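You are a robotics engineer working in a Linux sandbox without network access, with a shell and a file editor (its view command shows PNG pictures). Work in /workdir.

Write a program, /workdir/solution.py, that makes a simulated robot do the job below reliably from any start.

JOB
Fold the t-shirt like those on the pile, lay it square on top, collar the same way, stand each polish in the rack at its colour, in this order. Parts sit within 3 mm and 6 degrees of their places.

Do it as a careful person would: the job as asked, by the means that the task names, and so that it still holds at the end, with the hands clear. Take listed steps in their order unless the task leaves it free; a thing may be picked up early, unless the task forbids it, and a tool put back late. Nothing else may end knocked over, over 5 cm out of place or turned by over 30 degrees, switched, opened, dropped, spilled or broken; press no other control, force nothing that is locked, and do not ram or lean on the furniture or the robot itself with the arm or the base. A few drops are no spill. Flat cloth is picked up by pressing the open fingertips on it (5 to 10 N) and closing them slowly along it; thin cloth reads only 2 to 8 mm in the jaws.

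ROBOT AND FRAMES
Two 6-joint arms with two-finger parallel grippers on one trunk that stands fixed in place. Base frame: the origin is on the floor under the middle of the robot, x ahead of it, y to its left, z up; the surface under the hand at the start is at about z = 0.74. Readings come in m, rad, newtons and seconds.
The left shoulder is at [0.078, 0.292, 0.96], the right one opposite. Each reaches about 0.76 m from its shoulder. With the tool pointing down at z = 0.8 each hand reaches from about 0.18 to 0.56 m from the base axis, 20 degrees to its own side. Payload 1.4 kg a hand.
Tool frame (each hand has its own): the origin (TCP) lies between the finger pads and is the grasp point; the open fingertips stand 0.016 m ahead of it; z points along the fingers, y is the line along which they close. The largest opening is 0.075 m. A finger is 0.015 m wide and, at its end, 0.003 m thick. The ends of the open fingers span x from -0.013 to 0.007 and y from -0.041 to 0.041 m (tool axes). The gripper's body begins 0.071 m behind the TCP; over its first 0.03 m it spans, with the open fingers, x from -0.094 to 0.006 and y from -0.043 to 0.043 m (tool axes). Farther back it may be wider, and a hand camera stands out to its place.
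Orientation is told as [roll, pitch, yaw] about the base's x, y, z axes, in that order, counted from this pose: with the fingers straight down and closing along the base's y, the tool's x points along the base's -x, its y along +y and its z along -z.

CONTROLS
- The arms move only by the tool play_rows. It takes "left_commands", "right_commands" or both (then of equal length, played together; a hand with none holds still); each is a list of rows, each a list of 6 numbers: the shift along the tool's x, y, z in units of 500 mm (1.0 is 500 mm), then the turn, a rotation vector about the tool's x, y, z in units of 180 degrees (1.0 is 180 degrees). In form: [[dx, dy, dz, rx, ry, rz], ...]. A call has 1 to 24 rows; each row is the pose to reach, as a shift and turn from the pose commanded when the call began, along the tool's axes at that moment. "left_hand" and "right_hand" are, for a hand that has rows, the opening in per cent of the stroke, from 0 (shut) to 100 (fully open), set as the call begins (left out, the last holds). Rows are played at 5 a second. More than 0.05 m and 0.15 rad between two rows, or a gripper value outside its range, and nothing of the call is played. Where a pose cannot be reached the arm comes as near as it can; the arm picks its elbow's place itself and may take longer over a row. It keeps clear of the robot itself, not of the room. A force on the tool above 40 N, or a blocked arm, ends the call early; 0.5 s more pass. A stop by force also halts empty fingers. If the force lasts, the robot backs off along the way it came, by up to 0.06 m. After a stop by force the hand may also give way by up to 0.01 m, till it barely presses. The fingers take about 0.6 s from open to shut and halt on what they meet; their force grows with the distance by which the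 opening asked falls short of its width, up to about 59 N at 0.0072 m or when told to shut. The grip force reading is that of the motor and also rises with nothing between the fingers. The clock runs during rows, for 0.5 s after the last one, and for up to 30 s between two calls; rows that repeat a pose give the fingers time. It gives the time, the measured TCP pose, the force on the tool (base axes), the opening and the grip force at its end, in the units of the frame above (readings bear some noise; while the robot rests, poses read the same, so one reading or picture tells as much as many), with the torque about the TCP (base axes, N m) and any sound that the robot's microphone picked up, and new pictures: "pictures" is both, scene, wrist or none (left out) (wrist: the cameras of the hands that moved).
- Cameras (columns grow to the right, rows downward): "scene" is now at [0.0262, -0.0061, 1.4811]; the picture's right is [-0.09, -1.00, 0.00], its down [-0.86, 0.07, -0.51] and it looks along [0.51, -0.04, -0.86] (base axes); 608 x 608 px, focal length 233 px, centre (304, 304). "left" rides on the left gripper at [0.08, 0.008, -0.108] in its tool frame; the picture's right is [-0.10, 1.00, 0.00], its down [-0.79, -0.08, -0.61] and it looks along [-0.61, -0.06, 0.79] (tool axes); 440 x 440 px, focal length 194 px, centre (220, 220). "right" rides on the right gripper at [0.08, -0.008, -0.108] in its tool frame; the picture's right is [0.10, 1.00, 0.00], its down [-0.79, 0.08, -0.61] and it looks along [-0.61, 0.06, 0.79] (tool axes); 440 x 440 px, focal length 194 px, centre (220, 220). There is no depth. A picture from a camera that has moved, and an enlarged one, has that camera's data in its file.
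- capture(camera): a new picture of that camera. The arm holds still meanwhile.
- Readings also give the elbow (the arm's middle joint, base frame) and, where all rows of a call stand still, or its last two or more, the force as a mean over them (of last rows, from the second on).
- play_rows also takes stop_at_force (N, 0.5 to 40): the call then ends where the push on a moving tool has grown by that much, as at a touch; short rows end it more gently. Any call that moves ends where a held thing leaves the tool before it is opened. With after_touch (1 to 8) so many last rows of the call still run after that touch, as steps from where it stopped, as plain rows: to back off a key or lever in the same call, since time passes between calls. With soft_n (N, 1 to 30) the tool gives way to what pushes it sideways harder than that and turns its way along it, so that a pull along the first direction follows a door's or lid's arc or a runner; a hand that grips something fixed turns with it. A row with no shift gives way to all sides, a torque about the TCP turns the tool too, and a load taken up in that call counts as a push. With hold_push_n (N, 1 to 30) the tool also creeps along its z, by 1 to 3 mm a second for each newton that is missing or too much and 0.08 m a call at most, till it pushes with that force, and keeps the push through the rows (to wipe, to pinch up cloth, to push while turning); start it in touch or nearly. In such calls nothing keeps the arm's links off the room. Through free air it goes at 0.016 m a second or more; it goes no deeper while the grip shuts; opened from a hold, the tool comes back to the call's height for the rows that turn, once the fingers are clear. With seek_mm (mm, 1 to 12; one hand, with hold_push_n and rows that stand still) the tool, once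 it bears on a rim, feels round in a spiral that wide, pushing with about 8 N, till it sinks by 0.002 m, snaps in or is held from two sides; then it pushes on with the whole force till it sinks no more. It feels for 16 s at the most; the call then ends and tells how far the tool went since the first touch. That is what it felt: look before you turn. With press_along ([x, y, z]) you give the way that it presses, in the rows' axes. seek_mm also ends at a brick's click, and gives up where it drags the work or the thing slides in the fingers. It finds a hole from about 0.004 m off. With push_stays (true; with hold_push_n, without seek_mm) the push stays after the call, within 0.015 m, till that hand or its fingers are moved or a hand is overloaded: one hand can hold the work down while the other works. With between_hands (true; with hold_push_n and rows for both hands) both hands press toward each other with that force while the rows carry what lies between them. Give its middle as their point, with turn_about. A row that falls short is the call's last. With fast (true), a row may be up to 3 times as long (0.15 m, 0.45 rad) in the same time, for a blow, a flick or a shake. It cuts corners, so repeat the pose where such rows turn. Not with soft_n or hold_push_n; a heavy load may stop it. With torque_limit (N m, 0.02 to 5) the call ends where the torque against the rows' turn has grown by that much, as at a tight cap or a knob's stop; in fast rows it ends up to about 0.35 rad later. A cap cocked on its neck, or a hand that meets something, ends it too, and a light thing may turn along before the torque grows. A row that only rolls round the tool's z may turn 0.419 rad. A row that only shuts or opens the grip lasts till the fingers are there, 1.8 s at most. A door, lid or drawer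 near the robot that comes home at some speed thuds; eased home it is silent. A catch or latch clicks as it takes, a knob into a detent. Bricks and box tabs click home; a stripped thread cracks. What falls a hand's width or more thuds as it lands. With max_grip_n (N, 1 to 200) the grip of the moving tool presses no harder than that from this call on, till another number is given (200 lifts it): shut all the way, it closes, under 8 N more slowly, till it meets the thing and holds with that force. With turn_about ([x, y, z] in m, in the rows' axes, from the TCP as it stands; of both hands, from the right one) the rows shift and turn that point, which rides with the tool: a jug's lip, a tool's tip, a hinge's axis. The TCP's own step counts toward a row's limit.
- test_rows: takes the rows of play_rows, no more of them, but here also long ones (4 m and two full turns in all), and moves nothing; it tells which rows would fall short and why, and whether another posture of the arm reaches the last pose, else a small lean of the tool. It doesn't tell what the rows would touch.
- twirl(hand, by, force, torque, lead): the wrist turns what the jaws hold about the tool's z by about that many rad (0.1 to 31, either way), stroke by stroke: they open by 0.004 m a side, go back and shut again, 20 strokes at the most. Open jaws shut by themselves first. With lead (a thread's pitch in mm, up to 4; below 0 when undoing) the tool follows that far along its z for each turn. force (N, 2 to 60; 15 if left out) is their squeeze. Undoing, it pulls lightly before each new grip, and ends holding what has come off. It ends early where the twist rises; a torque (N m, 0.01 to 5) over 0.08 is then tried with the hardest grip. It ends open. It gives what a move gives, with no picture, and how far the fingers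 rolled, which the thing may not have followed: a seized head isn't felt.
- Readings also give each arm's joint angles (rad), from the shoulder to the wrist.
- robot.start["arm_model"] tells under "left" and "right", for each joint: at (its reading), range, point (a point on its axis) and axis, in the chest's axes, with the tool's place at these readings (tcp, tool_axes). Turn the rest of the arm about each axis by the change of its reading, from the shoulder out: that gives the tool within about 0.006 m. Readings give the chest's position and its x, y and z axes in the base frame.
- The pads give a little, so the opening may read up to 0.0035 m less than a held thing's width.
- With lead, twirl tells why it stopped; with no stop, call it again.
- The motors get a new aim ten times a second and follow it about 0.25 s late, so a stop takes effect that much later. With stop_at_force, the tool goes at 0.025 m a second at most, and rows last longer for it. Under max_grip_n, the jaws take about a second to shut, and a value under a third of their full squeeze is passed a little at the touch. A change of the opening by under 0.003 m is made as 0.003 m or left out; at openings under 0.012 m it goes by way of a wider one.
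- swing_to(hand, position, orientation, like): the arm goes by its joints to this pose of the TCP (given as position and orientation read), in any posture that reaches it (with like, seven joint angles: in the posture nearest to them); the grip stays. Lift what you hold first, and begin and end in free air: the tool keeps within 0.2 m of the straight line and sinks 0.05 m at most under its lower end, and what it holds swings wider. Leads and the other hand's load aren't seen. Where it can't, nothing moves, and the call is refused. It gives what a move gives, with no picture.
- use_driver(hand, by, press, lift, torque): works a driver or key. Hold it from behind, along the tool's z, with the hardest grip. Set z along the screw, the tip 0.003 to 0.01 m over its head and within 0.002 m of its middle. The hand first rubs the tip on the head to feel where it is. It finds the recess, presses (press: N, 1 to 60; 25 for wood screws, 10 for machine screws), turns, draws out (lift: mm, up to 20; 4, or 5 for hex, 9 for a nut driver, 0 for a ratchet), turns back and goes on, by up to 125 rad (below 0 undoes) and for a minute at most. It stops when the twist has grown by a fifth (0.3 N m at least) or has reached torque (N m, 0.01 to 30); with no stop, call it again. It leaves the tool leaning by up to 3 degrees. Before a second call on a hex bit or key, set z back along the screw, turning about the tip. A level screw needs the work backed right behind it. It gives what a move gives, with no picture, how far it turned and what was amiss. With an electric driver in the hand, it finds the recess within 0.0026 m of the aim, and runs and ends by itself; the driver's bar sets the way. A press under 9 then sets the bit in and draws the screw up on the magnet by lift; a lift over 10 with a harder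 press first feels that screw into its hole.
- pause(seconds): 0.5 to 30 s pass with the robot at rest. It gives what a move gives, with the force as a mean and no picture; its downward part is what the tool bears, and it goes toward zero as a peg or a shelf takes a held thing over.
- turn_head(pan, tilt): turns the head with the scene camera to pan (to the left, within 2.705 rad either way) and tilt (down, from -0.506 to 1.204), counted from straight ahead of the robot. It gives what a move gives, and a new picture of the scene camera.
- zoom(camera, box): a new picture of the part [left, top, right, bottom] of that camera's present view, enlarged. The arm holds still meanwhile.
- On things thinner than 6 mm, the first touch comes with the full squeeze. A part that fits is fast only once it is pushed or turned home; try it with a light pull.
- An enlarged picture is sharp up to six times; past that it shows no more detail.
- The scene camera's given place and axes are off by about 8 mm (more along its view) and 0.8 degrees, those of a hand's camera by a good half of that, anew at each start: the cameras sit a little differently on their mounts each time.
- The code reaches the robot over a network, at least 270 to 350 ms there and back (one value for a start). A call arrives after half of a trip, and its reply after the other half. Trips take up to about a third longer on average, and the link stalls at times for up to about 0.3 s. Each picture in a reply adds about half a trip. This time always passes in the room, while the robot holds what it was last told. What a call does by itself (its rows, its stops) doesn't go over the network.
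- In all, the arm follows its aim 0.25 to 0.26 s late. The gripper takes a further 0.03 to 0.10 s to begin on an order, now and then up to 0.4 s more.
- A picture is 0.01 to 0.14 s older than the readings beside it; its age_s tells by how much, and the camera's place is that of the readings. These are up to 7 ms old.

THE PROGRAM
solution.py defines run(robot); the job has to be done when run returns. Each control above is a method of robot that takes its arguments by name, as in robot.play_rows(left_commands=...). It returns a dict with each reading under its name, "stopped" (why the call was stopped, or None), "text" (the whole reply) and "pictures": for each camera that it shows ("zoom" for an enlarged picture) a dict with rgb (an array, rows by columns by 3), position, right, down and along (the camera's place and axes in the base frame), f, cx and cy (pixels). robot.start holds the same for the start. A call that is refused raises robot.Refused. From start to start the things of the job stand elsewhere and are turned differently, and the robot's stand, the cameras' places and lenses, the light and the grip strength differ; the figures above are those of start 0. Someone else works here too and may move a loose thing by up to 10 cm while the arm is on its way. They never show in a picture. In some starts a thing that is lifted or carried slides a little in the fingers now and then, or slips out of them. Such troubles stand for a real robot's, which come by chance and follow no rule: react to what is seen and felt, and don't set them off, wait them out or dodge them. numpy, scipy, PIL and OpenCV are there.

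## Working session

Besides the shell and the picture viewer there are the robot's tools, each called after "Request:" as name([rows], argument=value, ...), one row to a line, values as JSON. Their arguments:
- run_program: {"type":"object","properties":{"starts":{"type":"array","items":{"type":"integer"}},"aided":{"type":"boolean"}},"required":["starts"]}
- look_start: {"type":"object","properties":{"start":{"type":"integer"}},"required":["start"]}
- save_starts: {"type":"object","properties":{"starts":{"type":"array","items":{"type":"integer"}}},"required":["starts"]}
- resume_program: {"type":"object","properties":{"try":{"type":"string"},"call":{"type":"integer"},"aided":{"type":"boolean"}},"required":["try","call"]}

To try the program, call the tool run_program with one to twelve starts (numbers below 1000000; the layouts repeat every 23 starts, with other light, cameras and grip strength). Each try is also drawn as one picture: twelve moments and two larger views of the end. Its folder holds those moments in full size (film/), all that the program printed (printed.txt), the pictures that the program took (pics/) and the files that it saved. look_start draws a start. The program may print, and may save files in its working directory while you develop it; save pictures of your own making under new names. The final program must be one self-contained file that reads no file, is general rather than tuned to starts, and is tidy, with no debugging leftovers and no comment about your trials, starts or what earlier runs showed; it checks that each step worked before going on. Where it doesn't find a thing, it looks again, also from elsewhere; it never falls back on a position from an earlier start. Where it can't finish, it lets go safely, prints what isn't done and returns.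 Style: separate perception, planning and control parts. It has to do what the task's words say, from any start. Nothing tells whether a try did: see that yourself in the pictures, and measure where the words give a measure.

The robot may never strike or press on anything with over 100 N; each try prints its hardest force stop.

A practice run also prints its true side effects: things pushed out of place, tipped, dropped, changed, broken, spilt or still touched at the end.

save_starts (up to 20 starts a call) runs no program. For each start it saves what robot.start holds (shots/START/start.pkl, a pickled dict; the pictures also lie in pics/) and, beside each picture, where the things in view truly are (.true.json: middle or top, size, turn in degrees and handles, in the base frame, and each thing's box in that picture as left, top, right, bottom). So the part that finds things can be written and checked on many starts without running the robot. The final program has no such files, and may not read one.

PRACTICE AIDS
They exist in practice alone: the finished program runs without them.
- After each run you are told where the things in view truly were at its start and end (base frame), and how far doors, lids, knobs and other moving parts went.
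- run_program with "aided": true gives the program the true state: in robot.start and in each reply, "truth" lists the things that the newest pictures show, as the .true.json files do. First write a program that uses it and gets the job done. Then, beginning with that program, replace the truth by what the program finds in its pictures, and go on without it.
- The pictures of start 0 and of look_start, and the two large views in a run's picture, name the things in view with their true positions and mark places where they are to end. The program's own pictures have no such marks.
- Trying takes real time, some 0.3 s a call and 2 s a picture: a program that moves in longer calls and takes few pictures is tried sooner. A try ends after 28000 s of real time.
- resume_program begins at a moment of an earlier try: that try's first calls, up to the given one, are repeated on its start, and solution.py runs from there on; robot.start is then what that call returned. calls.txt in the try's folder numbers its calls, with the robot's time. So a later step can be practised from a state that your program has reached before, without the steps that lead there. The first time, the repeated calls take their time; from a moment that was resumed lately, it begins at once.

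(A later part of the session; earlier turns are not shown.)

Request:
run_program(starts=[0,23,46,69,92,115,138,161,47,70,93,116], aided=true)

```text
start 0: the program ran to its end; ended at 78 s after 30 calls; force stops 0; side effects: none; picture: runs/014_start0/film.png
truly, at the start (base frame, m): green t-shirt middle [0.524, -0.14, 0.742], its own corners (two of the hem, then the upper outer ends) [[0.264, 0.042, 0.742], [0.264, -0.322, 0.743], [0.651, -0.415, 0.743], [0.651, 0.134, 0.743]], the middle of its top edge [0.748, -0.14, 0.742], 100% lying open; party rack middle [0.665, 0.279, 0.75], turned -38.0 degrees; party polish middle [0.597, 0.154, 0.766], turned -81.0 degrees; party polish middle [0.514, 0.343, 0.766], turned 145.0 degrees; party polish middle [0.514, 0.15, 0.766], turned -52.0 degrees; party polish middle [0.415, 0.123, 0.766], turned -143.0 degrees; party polish middle [0.452, 0.228, 0.766], turned 179.0 degrees
truly, at the end (base frame, m): green t-shirt middle [0.514, -0.56, 0.801], its own corners (two of the hem, then the upper outer ends) [[0.62, -0.45, 0.762], [0.519, -0.438, 0.776], [0.62, -0.586, 0.741], [0.617, -0.504, 0.782]], the middle of its top edge [0.577, -0.612, 0.789], 25% lying open; party rack middle [0.665, 0.279, 0.75], turned -38.0 degrees; party polish middle [0.597, 0.154, 0.766], turned -81.0 degrees; party polish middle [0.514, 0.343, 0.766], turned 145.0 degrees; party polish middle [0.514, 0.15, 0.766], turned -52.0 degrees; party polish middle [0.415, 0.123, 0.766], turned -143.0 degrees; party polish middle [0.452, 0.228, 0.766], turned 179.0 degrees; folded green t-shirt middle [0.472, -0.57, 0.771], turned -85.0 degrees; folded green t-shirt middle [0.473, -0.563, 0.75], turned -87.0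 degrees

start 23: the program ran to its end; ended at 117 s after 42 calls; force stops 0; side effects: none; picture: runs/014_start23/film.png
truly, at the start (base frame, m): green t-shirt middle [0.524, -0.14, 0.742], its own corners (two of the hem, then the upper outer ends) [[0.264, 0.042, 0.742], [0.264, -0.322, 0.743], [0.651, -0.414, 0.743], [0.651, 0.134, 0.743]], the middle of its top edge [0.748, -0.14, 0.742], 100% lying open; party rack middle [0.665, 0.279, 0.75], turned -38.0 degrees; party polish middle [0.597, 0.154, 0.766], turned -81.0 degrees; party polish middle [0.514, 0.343, 0.766], turned 145.0 degrees; party polish middle [0.514, 0.15, 0.766], turned -52.0 degrees; party polish middle [0.415, 0.123, 0.766], turned -143.0 degrees; party polish middle [0.452, 0.228, 0.766], turned 179.0 degrees
truly, at the end (base frame, m): green t-shirt middle [0.502, -0.559, 0.797], its own corners (two of the hem, then the upper outer ends) [[0.614, -0.49, 0.773], [0.552, -0.561, 0.783], [0.6, -0.626, 0.748], [0.554, -0.429, 0.741]], the middle of its top edge [0.604, -0.593, 0.795], 27% lying open; party rack middle [0.665, 0.279, 0.75], turned -38.0 degrees; party polish middle [0.597, 0.154, 0.766], turned -81.0 degrees; party polish middle [0.514, 0.343, 0.766], turned 145.0 degrees; party polish middle [0.514, 0.15, 0.766], turned -52.0 degrees; party polish middle [0.415, 0.123, 0.766], turned -143.0 degrees; party polish middle [0.452, 0.228, 0.766], turned 179.0 degrees; folded green t-shirt middle [0.472, -0.57, 0.771], turned -85.0 degrees; folded green t-shirt middle [0.473, -0.563, 0.75], turned -87.0 degrees

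start 46: the program ran to its end; ended at 115 s after 41 calls; force stops 2, the hardest at 40 N; side effects: none; picture: runs/014_start46/film.png
truly, at the start (base frame, m): green t-shirt middle [0.524, -0.14, 0.742], its own corners (two of the hem, then the upper outer ends) [[0.264, 0.042, 0.742], [0.264, -0.322, 0.743], [0.651, -0.415, 0.743], [0.651, 0.134, 0.743]], the middle of its top edge [0.748, -0.14, 0.742], 100% lying open; party rack middle [0.665, 0.279, 0.75], turned -38.0 degrees; party polish middle [0.597, 0.154, 0.766], turned -81.0 degrees; party polish middle [0.514, 0.343, 0.766], turned 145.0 degrees; party polish middle [0.514, 0.15, 0.766], turned -52.0 degrees; party polish middle [0.415, 0.123, 0.766], turned -143.0 degrees; party polish middle [0.452, 0.228, 0.766], turned 179.0 degrees
truly, at the end (base frame, m): green t-shirt middle [0.535, -0.534, 0.793], its own corners (two of the hem, then the upper outer ends) [[0.54, -0.487, 0.791], [0.64, -0.494, 0.741], [0.583, -0.487, 0.799], [0.567, -0.475, 0.782]], the middle of its top edge [0.625, -0.447, 0.754], 23% lying open; party rack middle [0.665, 0.279, 0.75], turned -38.0 degrees; party polish middle [0.597, 0.154, 0.766], turned -81.0 degrees; party polish middle [0.514, 0.343, 0.766], turned 145.0 degrees; party polish middle [0.514, 0.15, 0.766], turned -52.0 degrees; party polish middle [0.415, 0.123, 0.766], turned -143.0 degrees; party polish middle [0.452, 0.228, 0.766], turned 179.0 degrees; folded green t-shirt middle [0.471, -0.57, 0.771], turned -85.0 degrees; folded green t-shirt middle [0.472, -0.564, 0.75], turned -87.0 degrees

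start 69: the program ran to its end; ended at 113 s after 41 calls; force stops 0; side effects: none; picture: runs/014_start69/film.png
truly, at the start (base frame, m): green t-shirt middle [0.524, -0.14, 0.742], its own corners (two of the hem, then the upper outer ends) [[0.264, 0.042, 0.742], [0.264, -0.322, 0.743], [0.651, -0.415, 0.743], [0.651, 0.134, 0.743]], the middle of its top edge [0.748, -0.14, 0.742], 100% lying open; party rack middle [0.665, 0.279, 0.75], turned -38.0 degrees; party polish middle [0.597, 0.154, 0.766], turned -81.0 degrees; party polish middle [0.514, 0.343, 0.766], turned 145.0 degrees; party polish middle [0.514, 0.15, 0.766], turned -52.0 degrees; party polish middle [0.415, 0.123, 0.766], turned -143.0 degrees; party polish middle [0.452, 0.228, 0.766], turned 179.0 degrees
truly, at the end (base frame, m): green t-shirt middle [0.487, -0.576, 0.795], its own corners (two of the hem, then the upper outer ends) [[0.595, -0.505, 0.744], [0.555, -0.615, 0.8], [0.476, -0.535, 0.801], [0.644, -0.507, 0.741]], the middle of its top edge [0.525, -0.674, 0.766], 27% lying open; party rack middle [0.665, 0.279, 0.75], turned -38.0 degrees; party polish middle [0.597, 0.154, 0.766], turned -81.0 degrees; party polish middle [0.514, 0.343, 0.766], turned 145.0 degrees; party polish middle [0.514, 0.15, 0.766], turned -52.0 degrees; party polish middle [0.415, 0.123, 0.766], turned -143.0 degrees; party polish middle [0.452, 0.228, 0.766], turned 179.0 degrees; folded green t-shirt middle [0.472, -0.57, 0.771], turned -84.0 degrees; folded green t-shirt middle [0.473, -0.563, 0.75], turned -87.0 degrees

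start 92: the program ran to its end; ended at 112 s after 42 calls; force stops 0; side effects: none; picture: runs/014_start92/film.png
truly, at the start (base frame, m): green t-shirt middle [0.524, -0.14, 0.742], its own corners (two of the hem, then the upper outer ends) [[0.264, 0.042, 0.742], [0.264, -0.322, 0.743], [0.651, -0.415, 0.743], [0.651, 0.134, 0.743]], the middle of its top edge [0.748, -0.14, 0.742], 100% lying open; party rack middle [0.665, 0.279, 0.75], turned -38.0 degrees; party polish middle [0.597, 0.154, 0.766], turned -81.0 degrees; party polish middle [0.514, 0.343, 0.766], turned 145.0 degrees; party polish middle [0.514, 0.15, 0.766], turned -52.0 degrees; party polish middle [0.415, 0.123, 0.766], turned -143.0 degrees; party polish middle [0.452, 0.228, 0.766], turned 179.0 degrees
truly, at the end (base frame, m): green t-shirt middle [0.576, -0.44, 0.768], its own corners (two of the hem, then the upper outer ends) [[0.474, -0.547, 0.783], [0.51, -0.559, 0.783], [0.606, -0.315, 0.756], [0.655, -0.398, 0.741]], the middle of its top edge [0.698, -0.282, 0.742], 39% lying open; party rack middle [0.665, 0.279, 0.75], turned -38.0 degrees; party polish middle [0.597, 0.154, 0.766], turned -81.0 degrees; party polish middle [0.514, 0.343, 0.766], turned 145.0 degrees; party polish middle [0.514, 0.15, 0.766], turned -52.0 degrees; party polish middle [0.415, 0.123, 0.766], turned -143.0 degrees; party polish middle [0.452, 0.228, 0.766], turned 179.0 degrees; folded green t-shirt middle [0.472, -0.57, 0.771], turned -85.0 degrees; folded green t-shirt middle [0.473, -0.563, 0.75], turned -87.0 degrees

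start 115: the program ran to its end; ended at 112 s after 41 calls; force stops 2, the hardest at 55 N; side effects: none; picture: runs/014_start115/film.png
truly, at the start (base frame, m): green t-shirt middle [0.524, -0.14, 0.742], its own corners (two of the hem, then the upper outer ends) [[0.264, 0.042, 0.742], [0.264, -0.322, 0.743], [0.651, -0.415, 0.743], [0.651, 0.134, 0.743]], the middle of its top edge [0.748, -0.14, 0.742], 100% lying open; party rack middle [0.665, 0.279, 0.75], turned -38.0 degrees; party polish middle [0.597, 0.154, 0.766], turned -81.0 degrees; party polish middle [0.514, 0.343, 0.766], turned 145.0 degrees; party polish middle [0.514, 0.15, 0.766], turned -52.0 degrees; party polish middle [0.415, 0.123, 0.766], turned -143.0 degrees; party polish middle [0.452, 0.228, 0.766], turned 179.0 degrees
truly, at the end (base frame, m): green t-shirt middle [0.527, -0.549, 0.793], its own corners (two of the hem, then the upper outer ends) [[0.594, -0.495, 0.742], [0.592, -0.561, 0.785], [0.638, -0.584, 0.758], [0.599, -0.425, 0.759]], the middle of its top edge [0.642, -0.579, 0.8], 27% lying open; party rack middle [0.665, 0.279, 0.75], turned -38.0 degrees; party polish middle [0.597, 0.154, 0.766], turned -81.0 degrees; party polish middle [0.514, 0.343, 0.766], turned 145.0 degrees; party polish middle [0.514, 0.15, 0.766], turned -52.0 degrees; party polish middle [0.415, 0.123, 0.766], turned -143.0 degrees; party polish middle [0.452, 0.228, 0.766], turned 179.0 degrees; folded green t-shirt middle [0.47, -0.57, 0.771], turned -85.0 degrees; folded green t-shirt middle [0.471, -0.564, 0.75], turned -87.0 degrees

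start 138: the program ran to its end; ended at 83 s after 30 calls; force stops 0; side effects: none; picture: runs/014_start138/film.png
truly, at the start (base frame, m): green t-shirt middle [0.524, -0.14, 0.742], its own corners (two of the hem, then the upper outer ends) [[0.264, 0.042, 0.742], [0.264, -0.322, 0.743], [0.651, -0.415, 0.743], [0.651, 0.134, 0.743]], the middle of its top edge [0.748, -0.14, 0.742], 100% lying open; party rack middle [0.665, 0.279, 0.75], turned -38.0 degrees; party polish middle [0.597, 0.154, 0.766], turned -81.0 degrees; party polish middle [0.514, 0.343, 0.766], turned 145.0 degrees; party polish middle [0.514, 0.15, 0.766], turned -52.0 degrees; party polish middle [0.415, 0.123, 0.766], turned -143.0 degrees; party polish middle [0.452, 0.228, 0.766], turned 179.0 degrees
truly, at the end (base frame, m): green t-shirt middle [0.506, -0.549, 0.802], its own corners (two of the hem, then the upper outer ends) [[0.61, -0.467, 0.756], [0.569, -0.46, 0.772], [0.615, -0.557, 0.773], [0.595, -0.454, 0.777]], the middle of its top edge [0.57, -0.615, 0.787], 23% lying open; party rack middle [0.665, 0.279, 0.75], turned -38.0 degrees; party polish middle [0.597, 0.154, 0.766], turned -81.0 degrees; party polish middle [0.514, 0.343, 0.766], turned 145.0 degrees; party polish middle [0.514, 0.15, 0.766], turned -52.0 degrees; party polish middle [0.415, 0.123, 0.766], turned -143.0 degrees; party polish middle [0.452, 0.228, 0.766], turned 179.0 degrees; folded green t-shirt middle [0.472, -0.57, 0.771], turned -85.0 degrees; folded green t-shirt middle [0.473, -0.563, 0.75], turned -87.0 degrees

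start 161: the program ran to its end; ended at 110 s after 41 calls; force stops 0; side effects: none; picture: runs/014_start161/film.png
truly, at the start (base frame, m): green t-shirt middle [0.524, -0.14, 0.742], its own corners (two of the hem, then the upper outer ends) [[0.264, 0.042, 0.742], [0.264, -0.322, 0.743], [0.651, -0.414, 0.743], [0.651, 0.134, 0.743]], the middle of its top edge [0.748, -0.14, 0.742], 100% lying open; party rack middle [0.665, 0.279, 0.75], turned -38.0 degrees; party polish middle [0.597, 0.154, 0.766], turned -81.0 degrees; party polish middle [0.514, 0.343, 0.766], turned 145.0 degrees; party polish middle [0.514, 0.15, 0.766], turned -52.0 degrees; party polish middle [0.415, 0.123, 0.766], turned -143.0 degrees; party polish middle [0.452, 0.228, 0.766], turned 179.0 degrees
truly, at the end (base frame, m): green t-shirt middle [0.497, -0.571, 0.8], its own corners (two of the hem, then the upper outer ends) [[0.578, -0.477, 0.742], [0.593, -0.608, 0.783], [0.494, -0.558, 0.82], [0.625, -0.476, 0.747]], the middle of its top edge [0.547, -0.6, 0.79], 23% lying open; party rack middle [0.665, 0.279, 0.75], turned -38.0 degrees; party polish middle [0.597, 0.154, 0.766], turned -81.0 degrees; party polish middle [0.514, 0.343, 0.766], turned 145.0 degrees; party polish middle [0.514, 0.15, 0.766], turned -52.0 degrees; party polish middle [0.415, 0.123, 0.766], turned -143.0 degrees; party polish middle [0.452, 0.228, 0.766], turned 179.0 degrees; folded green t-shirt middle [0.472, -0.57, 0.771], turned -85.0 degrees; folded green t-shirt middle [0.473, -0.563, 0.75], turned -87.0 degrees

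start 47: the program ran to its end; ended at 85 s after 31 calls; force stops 0; side effects: none; picture: runs/014_start47/film.png
truly, at the start (base frame, m): green t-shirt middle [0.474, -0.14, 0.742], its own corners (two of the hem, then the upper outer ends) [[0.214, 0.042, 0.742], [0.214, -0.322, 0.743], [0.601, -0.415, 0.743], [0.601, 0.134, 0.743]], the middle of its top edge [0.698, -0.14, 0.742], 100% lying open; party rack middle [0.635, 0.263, 0.75], turned -119.0 degrees; party polish middle [0.43, 0.134, 0.766], turned -119.0 degrees; party polish middle [0.46, 0.405, 0.766], turned -133.0 degrees; party polish middle [0.395, 0.313, 0.766], turned 53.0 degrees; party polish middle [0.4, 0.182, 0.766], turned -104.0 degrees; party polish middle [0.423, 0.23, 0.766], turned 84.0 degrees
truly, at the end (base frame, m): green t-shirt middle [0.434, -0.579, 0.804], its own corners (two of the hem, then the upper outer ends) [[0.563, -0.533, 0.755], [0.499, -0.576, 0.783], [0.447, -0.58, 0.822], [0.422, -0.612, 0.807]], the middle of its top edge [0.519, -0.622, 0.799], 21% lying open; party rack middle [0.635, 0.263, 0.75], turned -119.0 degrees; party polish middle [0.43, 0.134, 0.766], turned -119.0 degrees; party polish middle [0.46, 0.405, 0.766], turned -133.0 degrees; party polish middle [0.395, 0.313, 0.766], turned 53.0 degrees; party polish middle [0.4, 0.182, 0.766], turned -104.0 degrees; party polish middle [0.423, 0.23, 0.766], turned 84.0 degrees; folded green t-shirt middle [0.425, -0.569, 0.771], turned -102.0 degrees; folded green t-shirt middle [0.423, -0.569, 0.75], turned -105.0 degrees

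start 70: the program ran to its end; ended at 113 s after 42 calls; force stops 0; side effects: none; picture: runs/014_start70/film.png
truly, at the start (base frame, m): green t-shirt middle [0.474, -0.14, 0.742], its own corners (two of the hem, then the upper outer ends) [[0.214, 0.042, 0.742], [0.214, -0.322, 0.743], [0.601, -0.415, 0.743], [0.601, 0.134, 0.743]], the middle of its top edge [0.698, -0.14, 0.742], 100% lying open; party rack middle [0.635, 0.263, 0.75], turned -119.0 degrees; party polish middle [0.43, 0.134, 0.766], turned -119.0 degrees; party polish middle [0.46, 0.405, 0.766], turned -133.0 degrees; party polish middle [0.395, 0.313, 0.766], turned 53.0 degrees; party polish middle [0.4, 0.182, 0.766], turned -104.0 degrees; party polish middle [0.423, 0.23, 0.766], turned 84.0 degrees
truly, at the end (base frame, m): green t-shirt middle [0.416, -0.574, 0.797], its own corners (two of the hem, then the upper outer ends) [[0.515, -0.526, 0.789], [0.479, -0.612, 0.783], [0.448, -0.661, 0.79], [0.554, -0.496, 0.78]], the middle of its top edge [0.522, -0.594, 0.798], 27% lying open; party rack middle [0.635, 0.263, 0.75], turned -119.0 degrees; party polish middle [0.43, 0.134, 0.766], turned -119.0 degrees; party polish middle [0.46, 0.405, 0.766], turned -133.0 degrees; party polish middle [0.395, 0.313, 0.766], turned 53.0 degrees; party polish middle [0.4, 0.182, 0.766], turned -104.0 degrees; party polish middle [0.423, 0.23, 0.766], turned 84.0 degrees; folded green t-shirt middle [0.425, -0.569, 0.771], turned -102.0 degrees; folded green t-shirt middle [0.423, -0.569, 0.75], turned -105.0 degrees

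start 93: the program ran to its end; ended at 106 s after 41 calls; force stops 0; side effects: none; picture: runs/014_start93/film.png
truly, at the start (base frame, m): green t-shirt middle [0.474, -0.14, 0.742], its own corners (two of the hem, then the upper outer ends) [[0.214, 0.042, 0.742], [0.214, -0.322, 0.743], [0.601, -0.415, 0.743], [0.601, 0.134, 0.743]], the middle of its top edge [0.698, -0.14, 0.742], 100% lying open; party rack middle [0.635, 0.263, 0.75], turned -119.0 degrees; party polish middle [0.43, 0.134, 0.766], turned -119.0 degrees; party polish middle [0.46, 0.405, 0.766], turned -133.0 degrees; party polish middle [0.395, 0.313, 0.766], turned 53.0 degrees; party polish middle [0.4, 0.182, 0.766], turned -104.0 degrees; party polish middle [0.423, 0.23, 0.766], turned 84.0 degrees
truly, at the end (base frame, m): green t-shirt middle [0.494, -0.148, 0.747], its own corners (two of the hem, then the upper outer ends) [[0.257, -0.037, 0.742], [0.227, -0.2, 0.742], [0.624, -0.147, 0.746], [0.593, -0.215, 0.741]], the middle of its top edge [0.702, -0.208, 0.742], 59% lying open; party rack middle [0.635, 0.263, 0.75], turned -119.0 degrees; party polish middle [0.43, 0.134, 0.766], turned -119.0 degrees; party polish middle [0.46, 0.405, 0.766], turned -133.0 degrees; party polish middle [0.395, 0.313, 0.766], turned 53.0 degrees; party polish middle [0.4, 0.182, 0.766], turned -104.0 degrees; party polish middle [0.423, 0.23, 0.766], turned 84.0 degrees; folded green t-shirt middle [0.425, -0.569, 0.771], turned -102.0 degrees; folded green t-shirt middle [0.423, -0.569, 0.75], turned -105.0 degrees

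start 116: the program ran to its end; ended at 110 s after 42 calls; force stops 0; side effects: none; picture: runs/014_start116/film.png
truly, at the start (base frame, m): green t-shirt middle [0.474, -0.14, 0.742], its own corners (two of the hem, then the upper outer ends) [[0.214, 0.042, 0.742], [0.214, -0.322, 0.743], [0.601, -0.415, 0.743], [0.601, 0.134, 0.743]], the middle of its top edge [0.698, -0.14, 0.742], 100% lying open; party rack middle [0.635, 0.263, 0.75], turned -119.0 degrees; party polish middle [0.43, 0.134, 0.766], turned -119.0 degrees; party polish middle [0.46, 0.405, 0.766], turned -133.0 degrees; party polish middle [0.395, 0.313, 0.766], turned 53.0 degrees; party polish middle [0.4, 0.182, 0.766], turned -104.0 degrees; party polish middle [0.423, 0.23, 0.766], turned 84.0 degrees
truly, at the end (base frame, m): green t-shirt middle [0.516, -0.512, 0.775], its own corners (two of the hem, then the upper outer ends) [[0.445, -0.532, 0.783], [0.426, -0.589, 0.783], [0.549, -0.432, 0.745], [0.588, -0.456, 0.741]], the middle of its top edge [0.638, -0.387, 0.742], 38% lying open; party rack middle [0.635, 0.263, 0.75], turned -119.0 degrees; party polish middle [0.43, 0.134, 0.766], turned -119.0 degrees; party polish middle [0.46, 0.405, 0.766], turned -133.0 degrees; party polish middle [0.395, 0.313, 0.766], turned 53.0 degrees; party polish middle [0.4, 0.182, 0.766], turned -104.0 degrees; party polish middle [0.423, 0.23, 0.766], turned 84.0 degrees; folded green t-shirt middle [0.425, -0.569, 0.771], turned -102.0 degrees; folded green t-shirt middle [0.423, -0.569, 0.75], turned -105.0 degrees
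```

```bash
cd /workdir; SS="0 23 46 69 92 115 138 161 47 70 93 116"; for s in $SS; do grep -E "^V|^\{|STRIP|PACKET|TEXT|UNR" runs/014_start$s/log.txt | cut -c1-200; grep -E " (pinch|shut) " runs/014_start$s/log.txt | awk '{printf "%s %s %s | ", $3,$(NF-1),$NF}'; echo; done; cat > grid.py <<'E'
import sys,cv2,numpy as np
# grid.py run name x0 x1 y0 y1 cols scale starts...
run,name=sys.argv[1:3]; x0,x1,y0,y1=map(float,sys.argv[3:7]); cols=int(sys.argv[7]); sc=float(sys.argv[8]); ims=[]
for s in sys.argv[9:]:
    im=cv2.imread(f'runs/{run}_start{s}/{name}.png')
    if im is None: im=np.zeros((500,667,3),np.uint8)
    im=im[int((0.85-x1)/0.0015):int((0.85-x0)/0.0015),int((0.2-y1)/0.0015):int((0.2-y0)/0.0015)]
    im=cv2.resize(im,None,fx=sc,fy=sc,interpolation=cv2.INTER_AREA); cv2.putText(im,s,(3,16),0,0.55,(0,0,255),2); ims.append(im)
while len(ims)%cols: ims.append(ims[0]*0)
cv2.imwrite('m.png',np.vstack([np.hstack(ims[i:i+cols]) for i in range(0,len(ims),cols)]))
E
python3 grid.py 014 a_strip 0.17 0.82 -0.4 0.1 6 0.85 $SS; cp m.png m0.png;  python3 grid.py 014 b_packet 0.25 0.78 -0.4 0.05 5 1 23 46 69 92 115 161 70 93 116; cp m.png m1.png; python3 grid.py 014 c_end 0.25 0.72 -0.76 -0.34 6 1 $SS
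```

```text
V 0
{} None
STRIP ang -20.88092803955078 len 0.4795912317504297 box 0.24312646428537726 widths [np.float64(0.235), np.float64(0.228), np.float64(0.226), np.float64(0.224), np.float64(0.217)]
l 0.0019 59.3 | r 0.0041 10.8 | r 0.0029 59.3 | 
V 1
{'taut': 0.02} ('across', 'across', 50, 'edge')
STRIP ang -21.948699951171875 len 0.47071981841324184 box 0.23709874815094914 widths [np.float64(0.231), np.float64(0.226), np.float64(0.22), np.float64(0.215), np.float64(0.207)]
PACKET ang 0.0 len 0.24749999999999106 wid 0.2775000000000003 fill 0.8290253890254181
l 0.0018 59.1 | r 0.0033 58.7 | l 0.0015 59.3 | r 0.0036 58.9 | r 0.0042 58.9 | 
V 2
{'bulge': 0.0} ('across', 'along', 50, 'scoop')
STRIP ang -23.198593139648438 len 0.4729119370128175 box 0.2213826492317969 widths [np.float64(0.22), np.float64(0.215), np.float64(0.21), np.float64(0.203), np.float64(0.198)]
PACKET ang -3.6138763427734375 len 0.2710546684348516 wid 0.2651453915984242 fill 0.8028368744390021
    TEXT ['stops so far: 1, the hardest at 40 N', 'stopped in row 17 (right hand): the force on the tool passed its limit at 40 N (the readings are from after the stop); the commanded pose is now the 
    TEXT ['stops so far: 2, the hardest at 40 N', 'stopped in row 3 (right hand): the force on the tool passed its limit at 40 N (the readings are from after the stop); the commanded pose is now the m
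    TEXT ['stops so far: 2, the hardest at 40 N']
    TEXT ['stops so far: 2, the hardest at 40 N']
    TEXT ['stops so far: 2, the hardest at 40 N']
    TEXT ['stops so far: 2, the hardest at 40 N']
    TEXT ['stops so far: 2, the hardest at 40 N']
    TEXT ['stops so far: 2, the hardest at 40 N']
l 0.002 59.1 | r 0.0039 19.4 | l 0.002 58.9 | r 0.0062 30.5 | r 0.0023 59.1 | 
V 3
{'bulge': 0.02} ('along', 'along', 50, 'edge')
STRIP ang -26.74523162841797 len 0.46958552835009987 box 0.23539774725070264 widths [np.float64(0.232), np.float64(0.226), np.float64(0.218), np.float64(0.21), np.float64(0.202)]
    TEXT ['right hand out of reach, approached as far as the arm can: row 7 (row 7: the arm would meet the other arm; short by 0.004 m and 0.0 rad)']
PACKET ang -10.7843017578125 len 0.2944910643746688 wid 0.16776939747674624 fill 0.7143025074129495
l 0.0019 59.3 | r 0.0032 58.6 | l 0.0 44.4 | r 0.0046 59.0 | r 0.0081 51.1 | 
V 4
{'wl': 45, 'wr': 45} ('along', 'along', 65, 'scoop')
STRIP ang -23.198593139648438 len 0.4599007859852383 box 0.22315528259996156 widths [np.float64(0.223), np.float64(0.21), np.float64(0.202), np.float64(0.199), np.float64(0.197)]
    TEXT ['right hand out of reach, approached as far as the arm can: row 22 (row 22: the arm would meet the other arm; short by 0.015 m and 0.0 rad)']
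    TEXT ['left hand out of reach, approached as far as the arm can: row 1 (row 1: the arm would meet the other arm; short by 0.021 m and 0.0 rad)', 'right hand out of reach, approached as far as the 
    TEXT ['left hand out of reach, approached as far as the arm can: row 13 (row 13: the arm would meet the other arm; short by 0.021 m and 0.052 rad)', 'right hand out of reach, approached as far as 
PACKET ang -22.932098388671875 len 0.4712341463662054 wid 0.22188226466704325 fill 0.8856812250394637
l 0.0016 58.8 | r 0.0033 17.9 | l 0.0 29.2 | r 0.0 45.2 | r 0.0037 59.0 | 
V 5
{'wl': 70, 'wr': 70} ('across', 'across', 65, 'scoop')
STRIP ang -23.131423950195312 len 0.4749726177242965 box 0.2753595689229727 widths [np.float64(0.273), np.float64(0.24), np.float64(0.244), np.float64(0.24), np.float64(0.231)]
PACKET ang -2.2025985717773438 len 0.2571752369098395 wid 0.3150555183916198 fill 0.7781259673794568
    TEXT ['stops so far: 1, the hardest at 44 N', 'stopped in row 17 (right hand): the force on the tool passed its limit at 44 N (the readings are from after the stop); the commanded pose is now the 
    TEXT ['stops so far: 2, the hardest at 55 N', 'stopped in row 4 (right hand): the force on the tool passed its limit at 55 N (the readings are from after the stop); the commanded pose is now the m
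    TEXT ['stops so far: 2, the hardest at 55 N']
    TEXT ['stops so far: 2, the hardest at 55 N']
    TEXT ['stops so far: 2, the hardest at 55 N']
    TEXT ['stops so far: 2, the hardest at 55 N']
    TEXT ['stops so far: 2, the hardest at 55 N']
    TEXT ['stops so far: 2, the hardest at 55 N']
l 0.0029 58.8 | r 0.0044 59.0 | l 0.0022 58.9 | r 0.0051 59.2 | r 0.0039 58.9 | 
V 6
{'W': 0.225} None
STRIP ang -23.682083129882812 len 0.4656878554243251 box 0.258348674318987 widths [np.float64(0.252), np.float64(0.234), np.float64(0.228), np.float64(0.227), np.float64(0.221)]
l 0.0019 58.8 | r 0.0041 19.9 | r 0.0041 13.7 | 
V 7
{'tl': 0} ('across', 'along', 65, 'edge')
STRIP ang -22.036231994628906 len 0.47521907515465656 box 0.2538841198720499 widths [np.float64(0.252), np.float64(0.242), np.float64(0.245), np.float64(0.241), np.float64(0.236)]
PACKET ang -21.146095275878906 len 0.2708639897100515 wid 0.20717010858803492 fill 0.6957507646203186
l 0.002 56.9 | r 0.0032 59.5 | l 0.0 40.0 | r 0.0062 13.4 | r 0.0066 10.6 | 
V 8
{} None
    TEXT ["left hand out of reach, approached as far as the arm can: row 18 (row 18: the arm would meet the robot's body; short by 0.006 m and 0.0 rad)"]
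STRIP ang -21.998703002929688 len 0.46429464406517895 box 0.24065649990513382 widths [np.float64(0.24), np.float64(0.231), np.float64(0.209), np.float64(0.204), np.float64(0.215)]
l 0.0022 56.5 | r 0.0032 20.6 | r 0.0059 7.5 | 
V 9
{'taut': 0.02} ('across', 'across', 40, 'edge')
    TEXT ["left hand out of reach, approached as far as the arm can: row 18 (row 18: the arm would meet the robot's body; short by 0.01 m and 0.017 rad)"]
STRIP ang -21.801406860351562 len 0.4866146311038201 box 0.2752004918550025 widths [np.float64(0.275), np.float64(0.265), np.float64(0.239), np.float64(0.23), np.float64(0.229)]
PACKET ang -6.952964782714844 len 0.25806372484513956 wid 0.34460548869115526 fill 0.7654994407016354
l 0.0027 55.8 | r 0.0042 7.7 | l 0.0019 55.9 | r 0.0034 55.7 | r 0.008 38.7 | 
V 10
{'phi': -15} ('along', 'along', 55, 'scoop')
STRIP ang -10.596115112304688 len 0.489418305642011 box 0.25790849256816595 widths [np.float64(0.257), np.float64(0.248), np.float64(0.221), np.float64(0.22), np.float64(0.228)]
    TEXT ['stops so far: 1', 'stopped in row 21 (left hand): the arm was blocked (arm near the other arm); the commanded pose is now the measured one']
    TEXT ['stops so far: 1']
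    TEXT ['stops so far: 1']
    TEXT ['stops so far: 1']
    TEXT ['stops so far: 1']
    TEXT ['stops so far: 1']
    TEXT ['stops so far: 1']
    TEXT ['right hand out of reach, approached as far as the arm can: row 13 (row 13: the arm would meet the other arm; short by 0.028 m and 0.0 rad)', 'the left forearm leant on something, up to 10 N
    TEXT ['stops so far: 1']
    TEXT ['stops so far: 1']
PACKET ang -10.583740234375 len 0.5029001518613616 wid 0.2565291316524795 fill 0.8590070907822093
    TEXT ["right hand out of reach, approached as far as the arm can: row 17 (row 17: the arm would meet the robot's body; short by 0.025 m and 0.087 rad)", 'stops so far: 1']
    TEXT ["right hand out of reach, approached as far as the arm can: row 1 (row 1: the arm would meet the robot's body; short by 0.01 m and 0.035 rad)", 'stops so far: 1']
    TEXT ["right hand out of reach, approached as far as the arm can: row 1 (row 1: the arm would meet the robot's body; short by 0.023 m and 0.07 rad)", 'stops so far: 1']
    TEXT ['stops so far: 1']
    TEXT ["right hand out of reach, approached as far as the arm can: row 2 (row 2: the arm would meet the robot's body; short by 0.028 m and 0.087 rad)", 'stops so far: 1']
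    TEXT ['stops so far: 1']
    TEXT ['stops so far: 1']
    TEXT ['stops so far: 1']
l 0.0023 56.0 | r 0.0046 6.5 | l 0.0 41.9 | r 0.0 40.4 | r 0.0 42.5 | 
V 11
{'phi': -15, 'W': 0.225, 'bulge': 0.0} ('along', 'along', 70, 'edge')
STRIP ang -12.171455383300781 len 0.4747771419122157 box 0.25464422954640403 widths [np.float64(0.251), np.float64(0.244), np.float64(0.217), np.float64(0.226), np.float64(0.23)]
    TEXT ['left hand out of reach, approached as far as the arm can: row 19 (row 19: the arm would meet the other arm; short by 0.009 m and 0.035 rad)']
    TEXT ['left hand out of reach, approached as far as the arm can: row 2 (row 2: the arm would meet the other arm; short by 0.018 m and 0.0 rad)', 'right hand out of reach, approached as far as the 
    TEXT ['left hand out of reach, approached as far as the arm can: row 1 (row 1: the arm would meet the other arm; short by 0.011 m and 0.07 rad)']
    TEXT ['left hand out of reach, approached as far as the arm can: row 12 (row 12: the arm would meet the other arm; short by 0.009 m and 0.017 rad)']
PACKET ang -12.225120544433594 len 0.488881472059729 wid 0.253297723489498 fill 0.8661312226528812
l 0.0035 6.2 | r 0.0038 21.3 | l 0.0 38.8 | r 0.0 38.0 | r 0.0042 56.2 | 
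```

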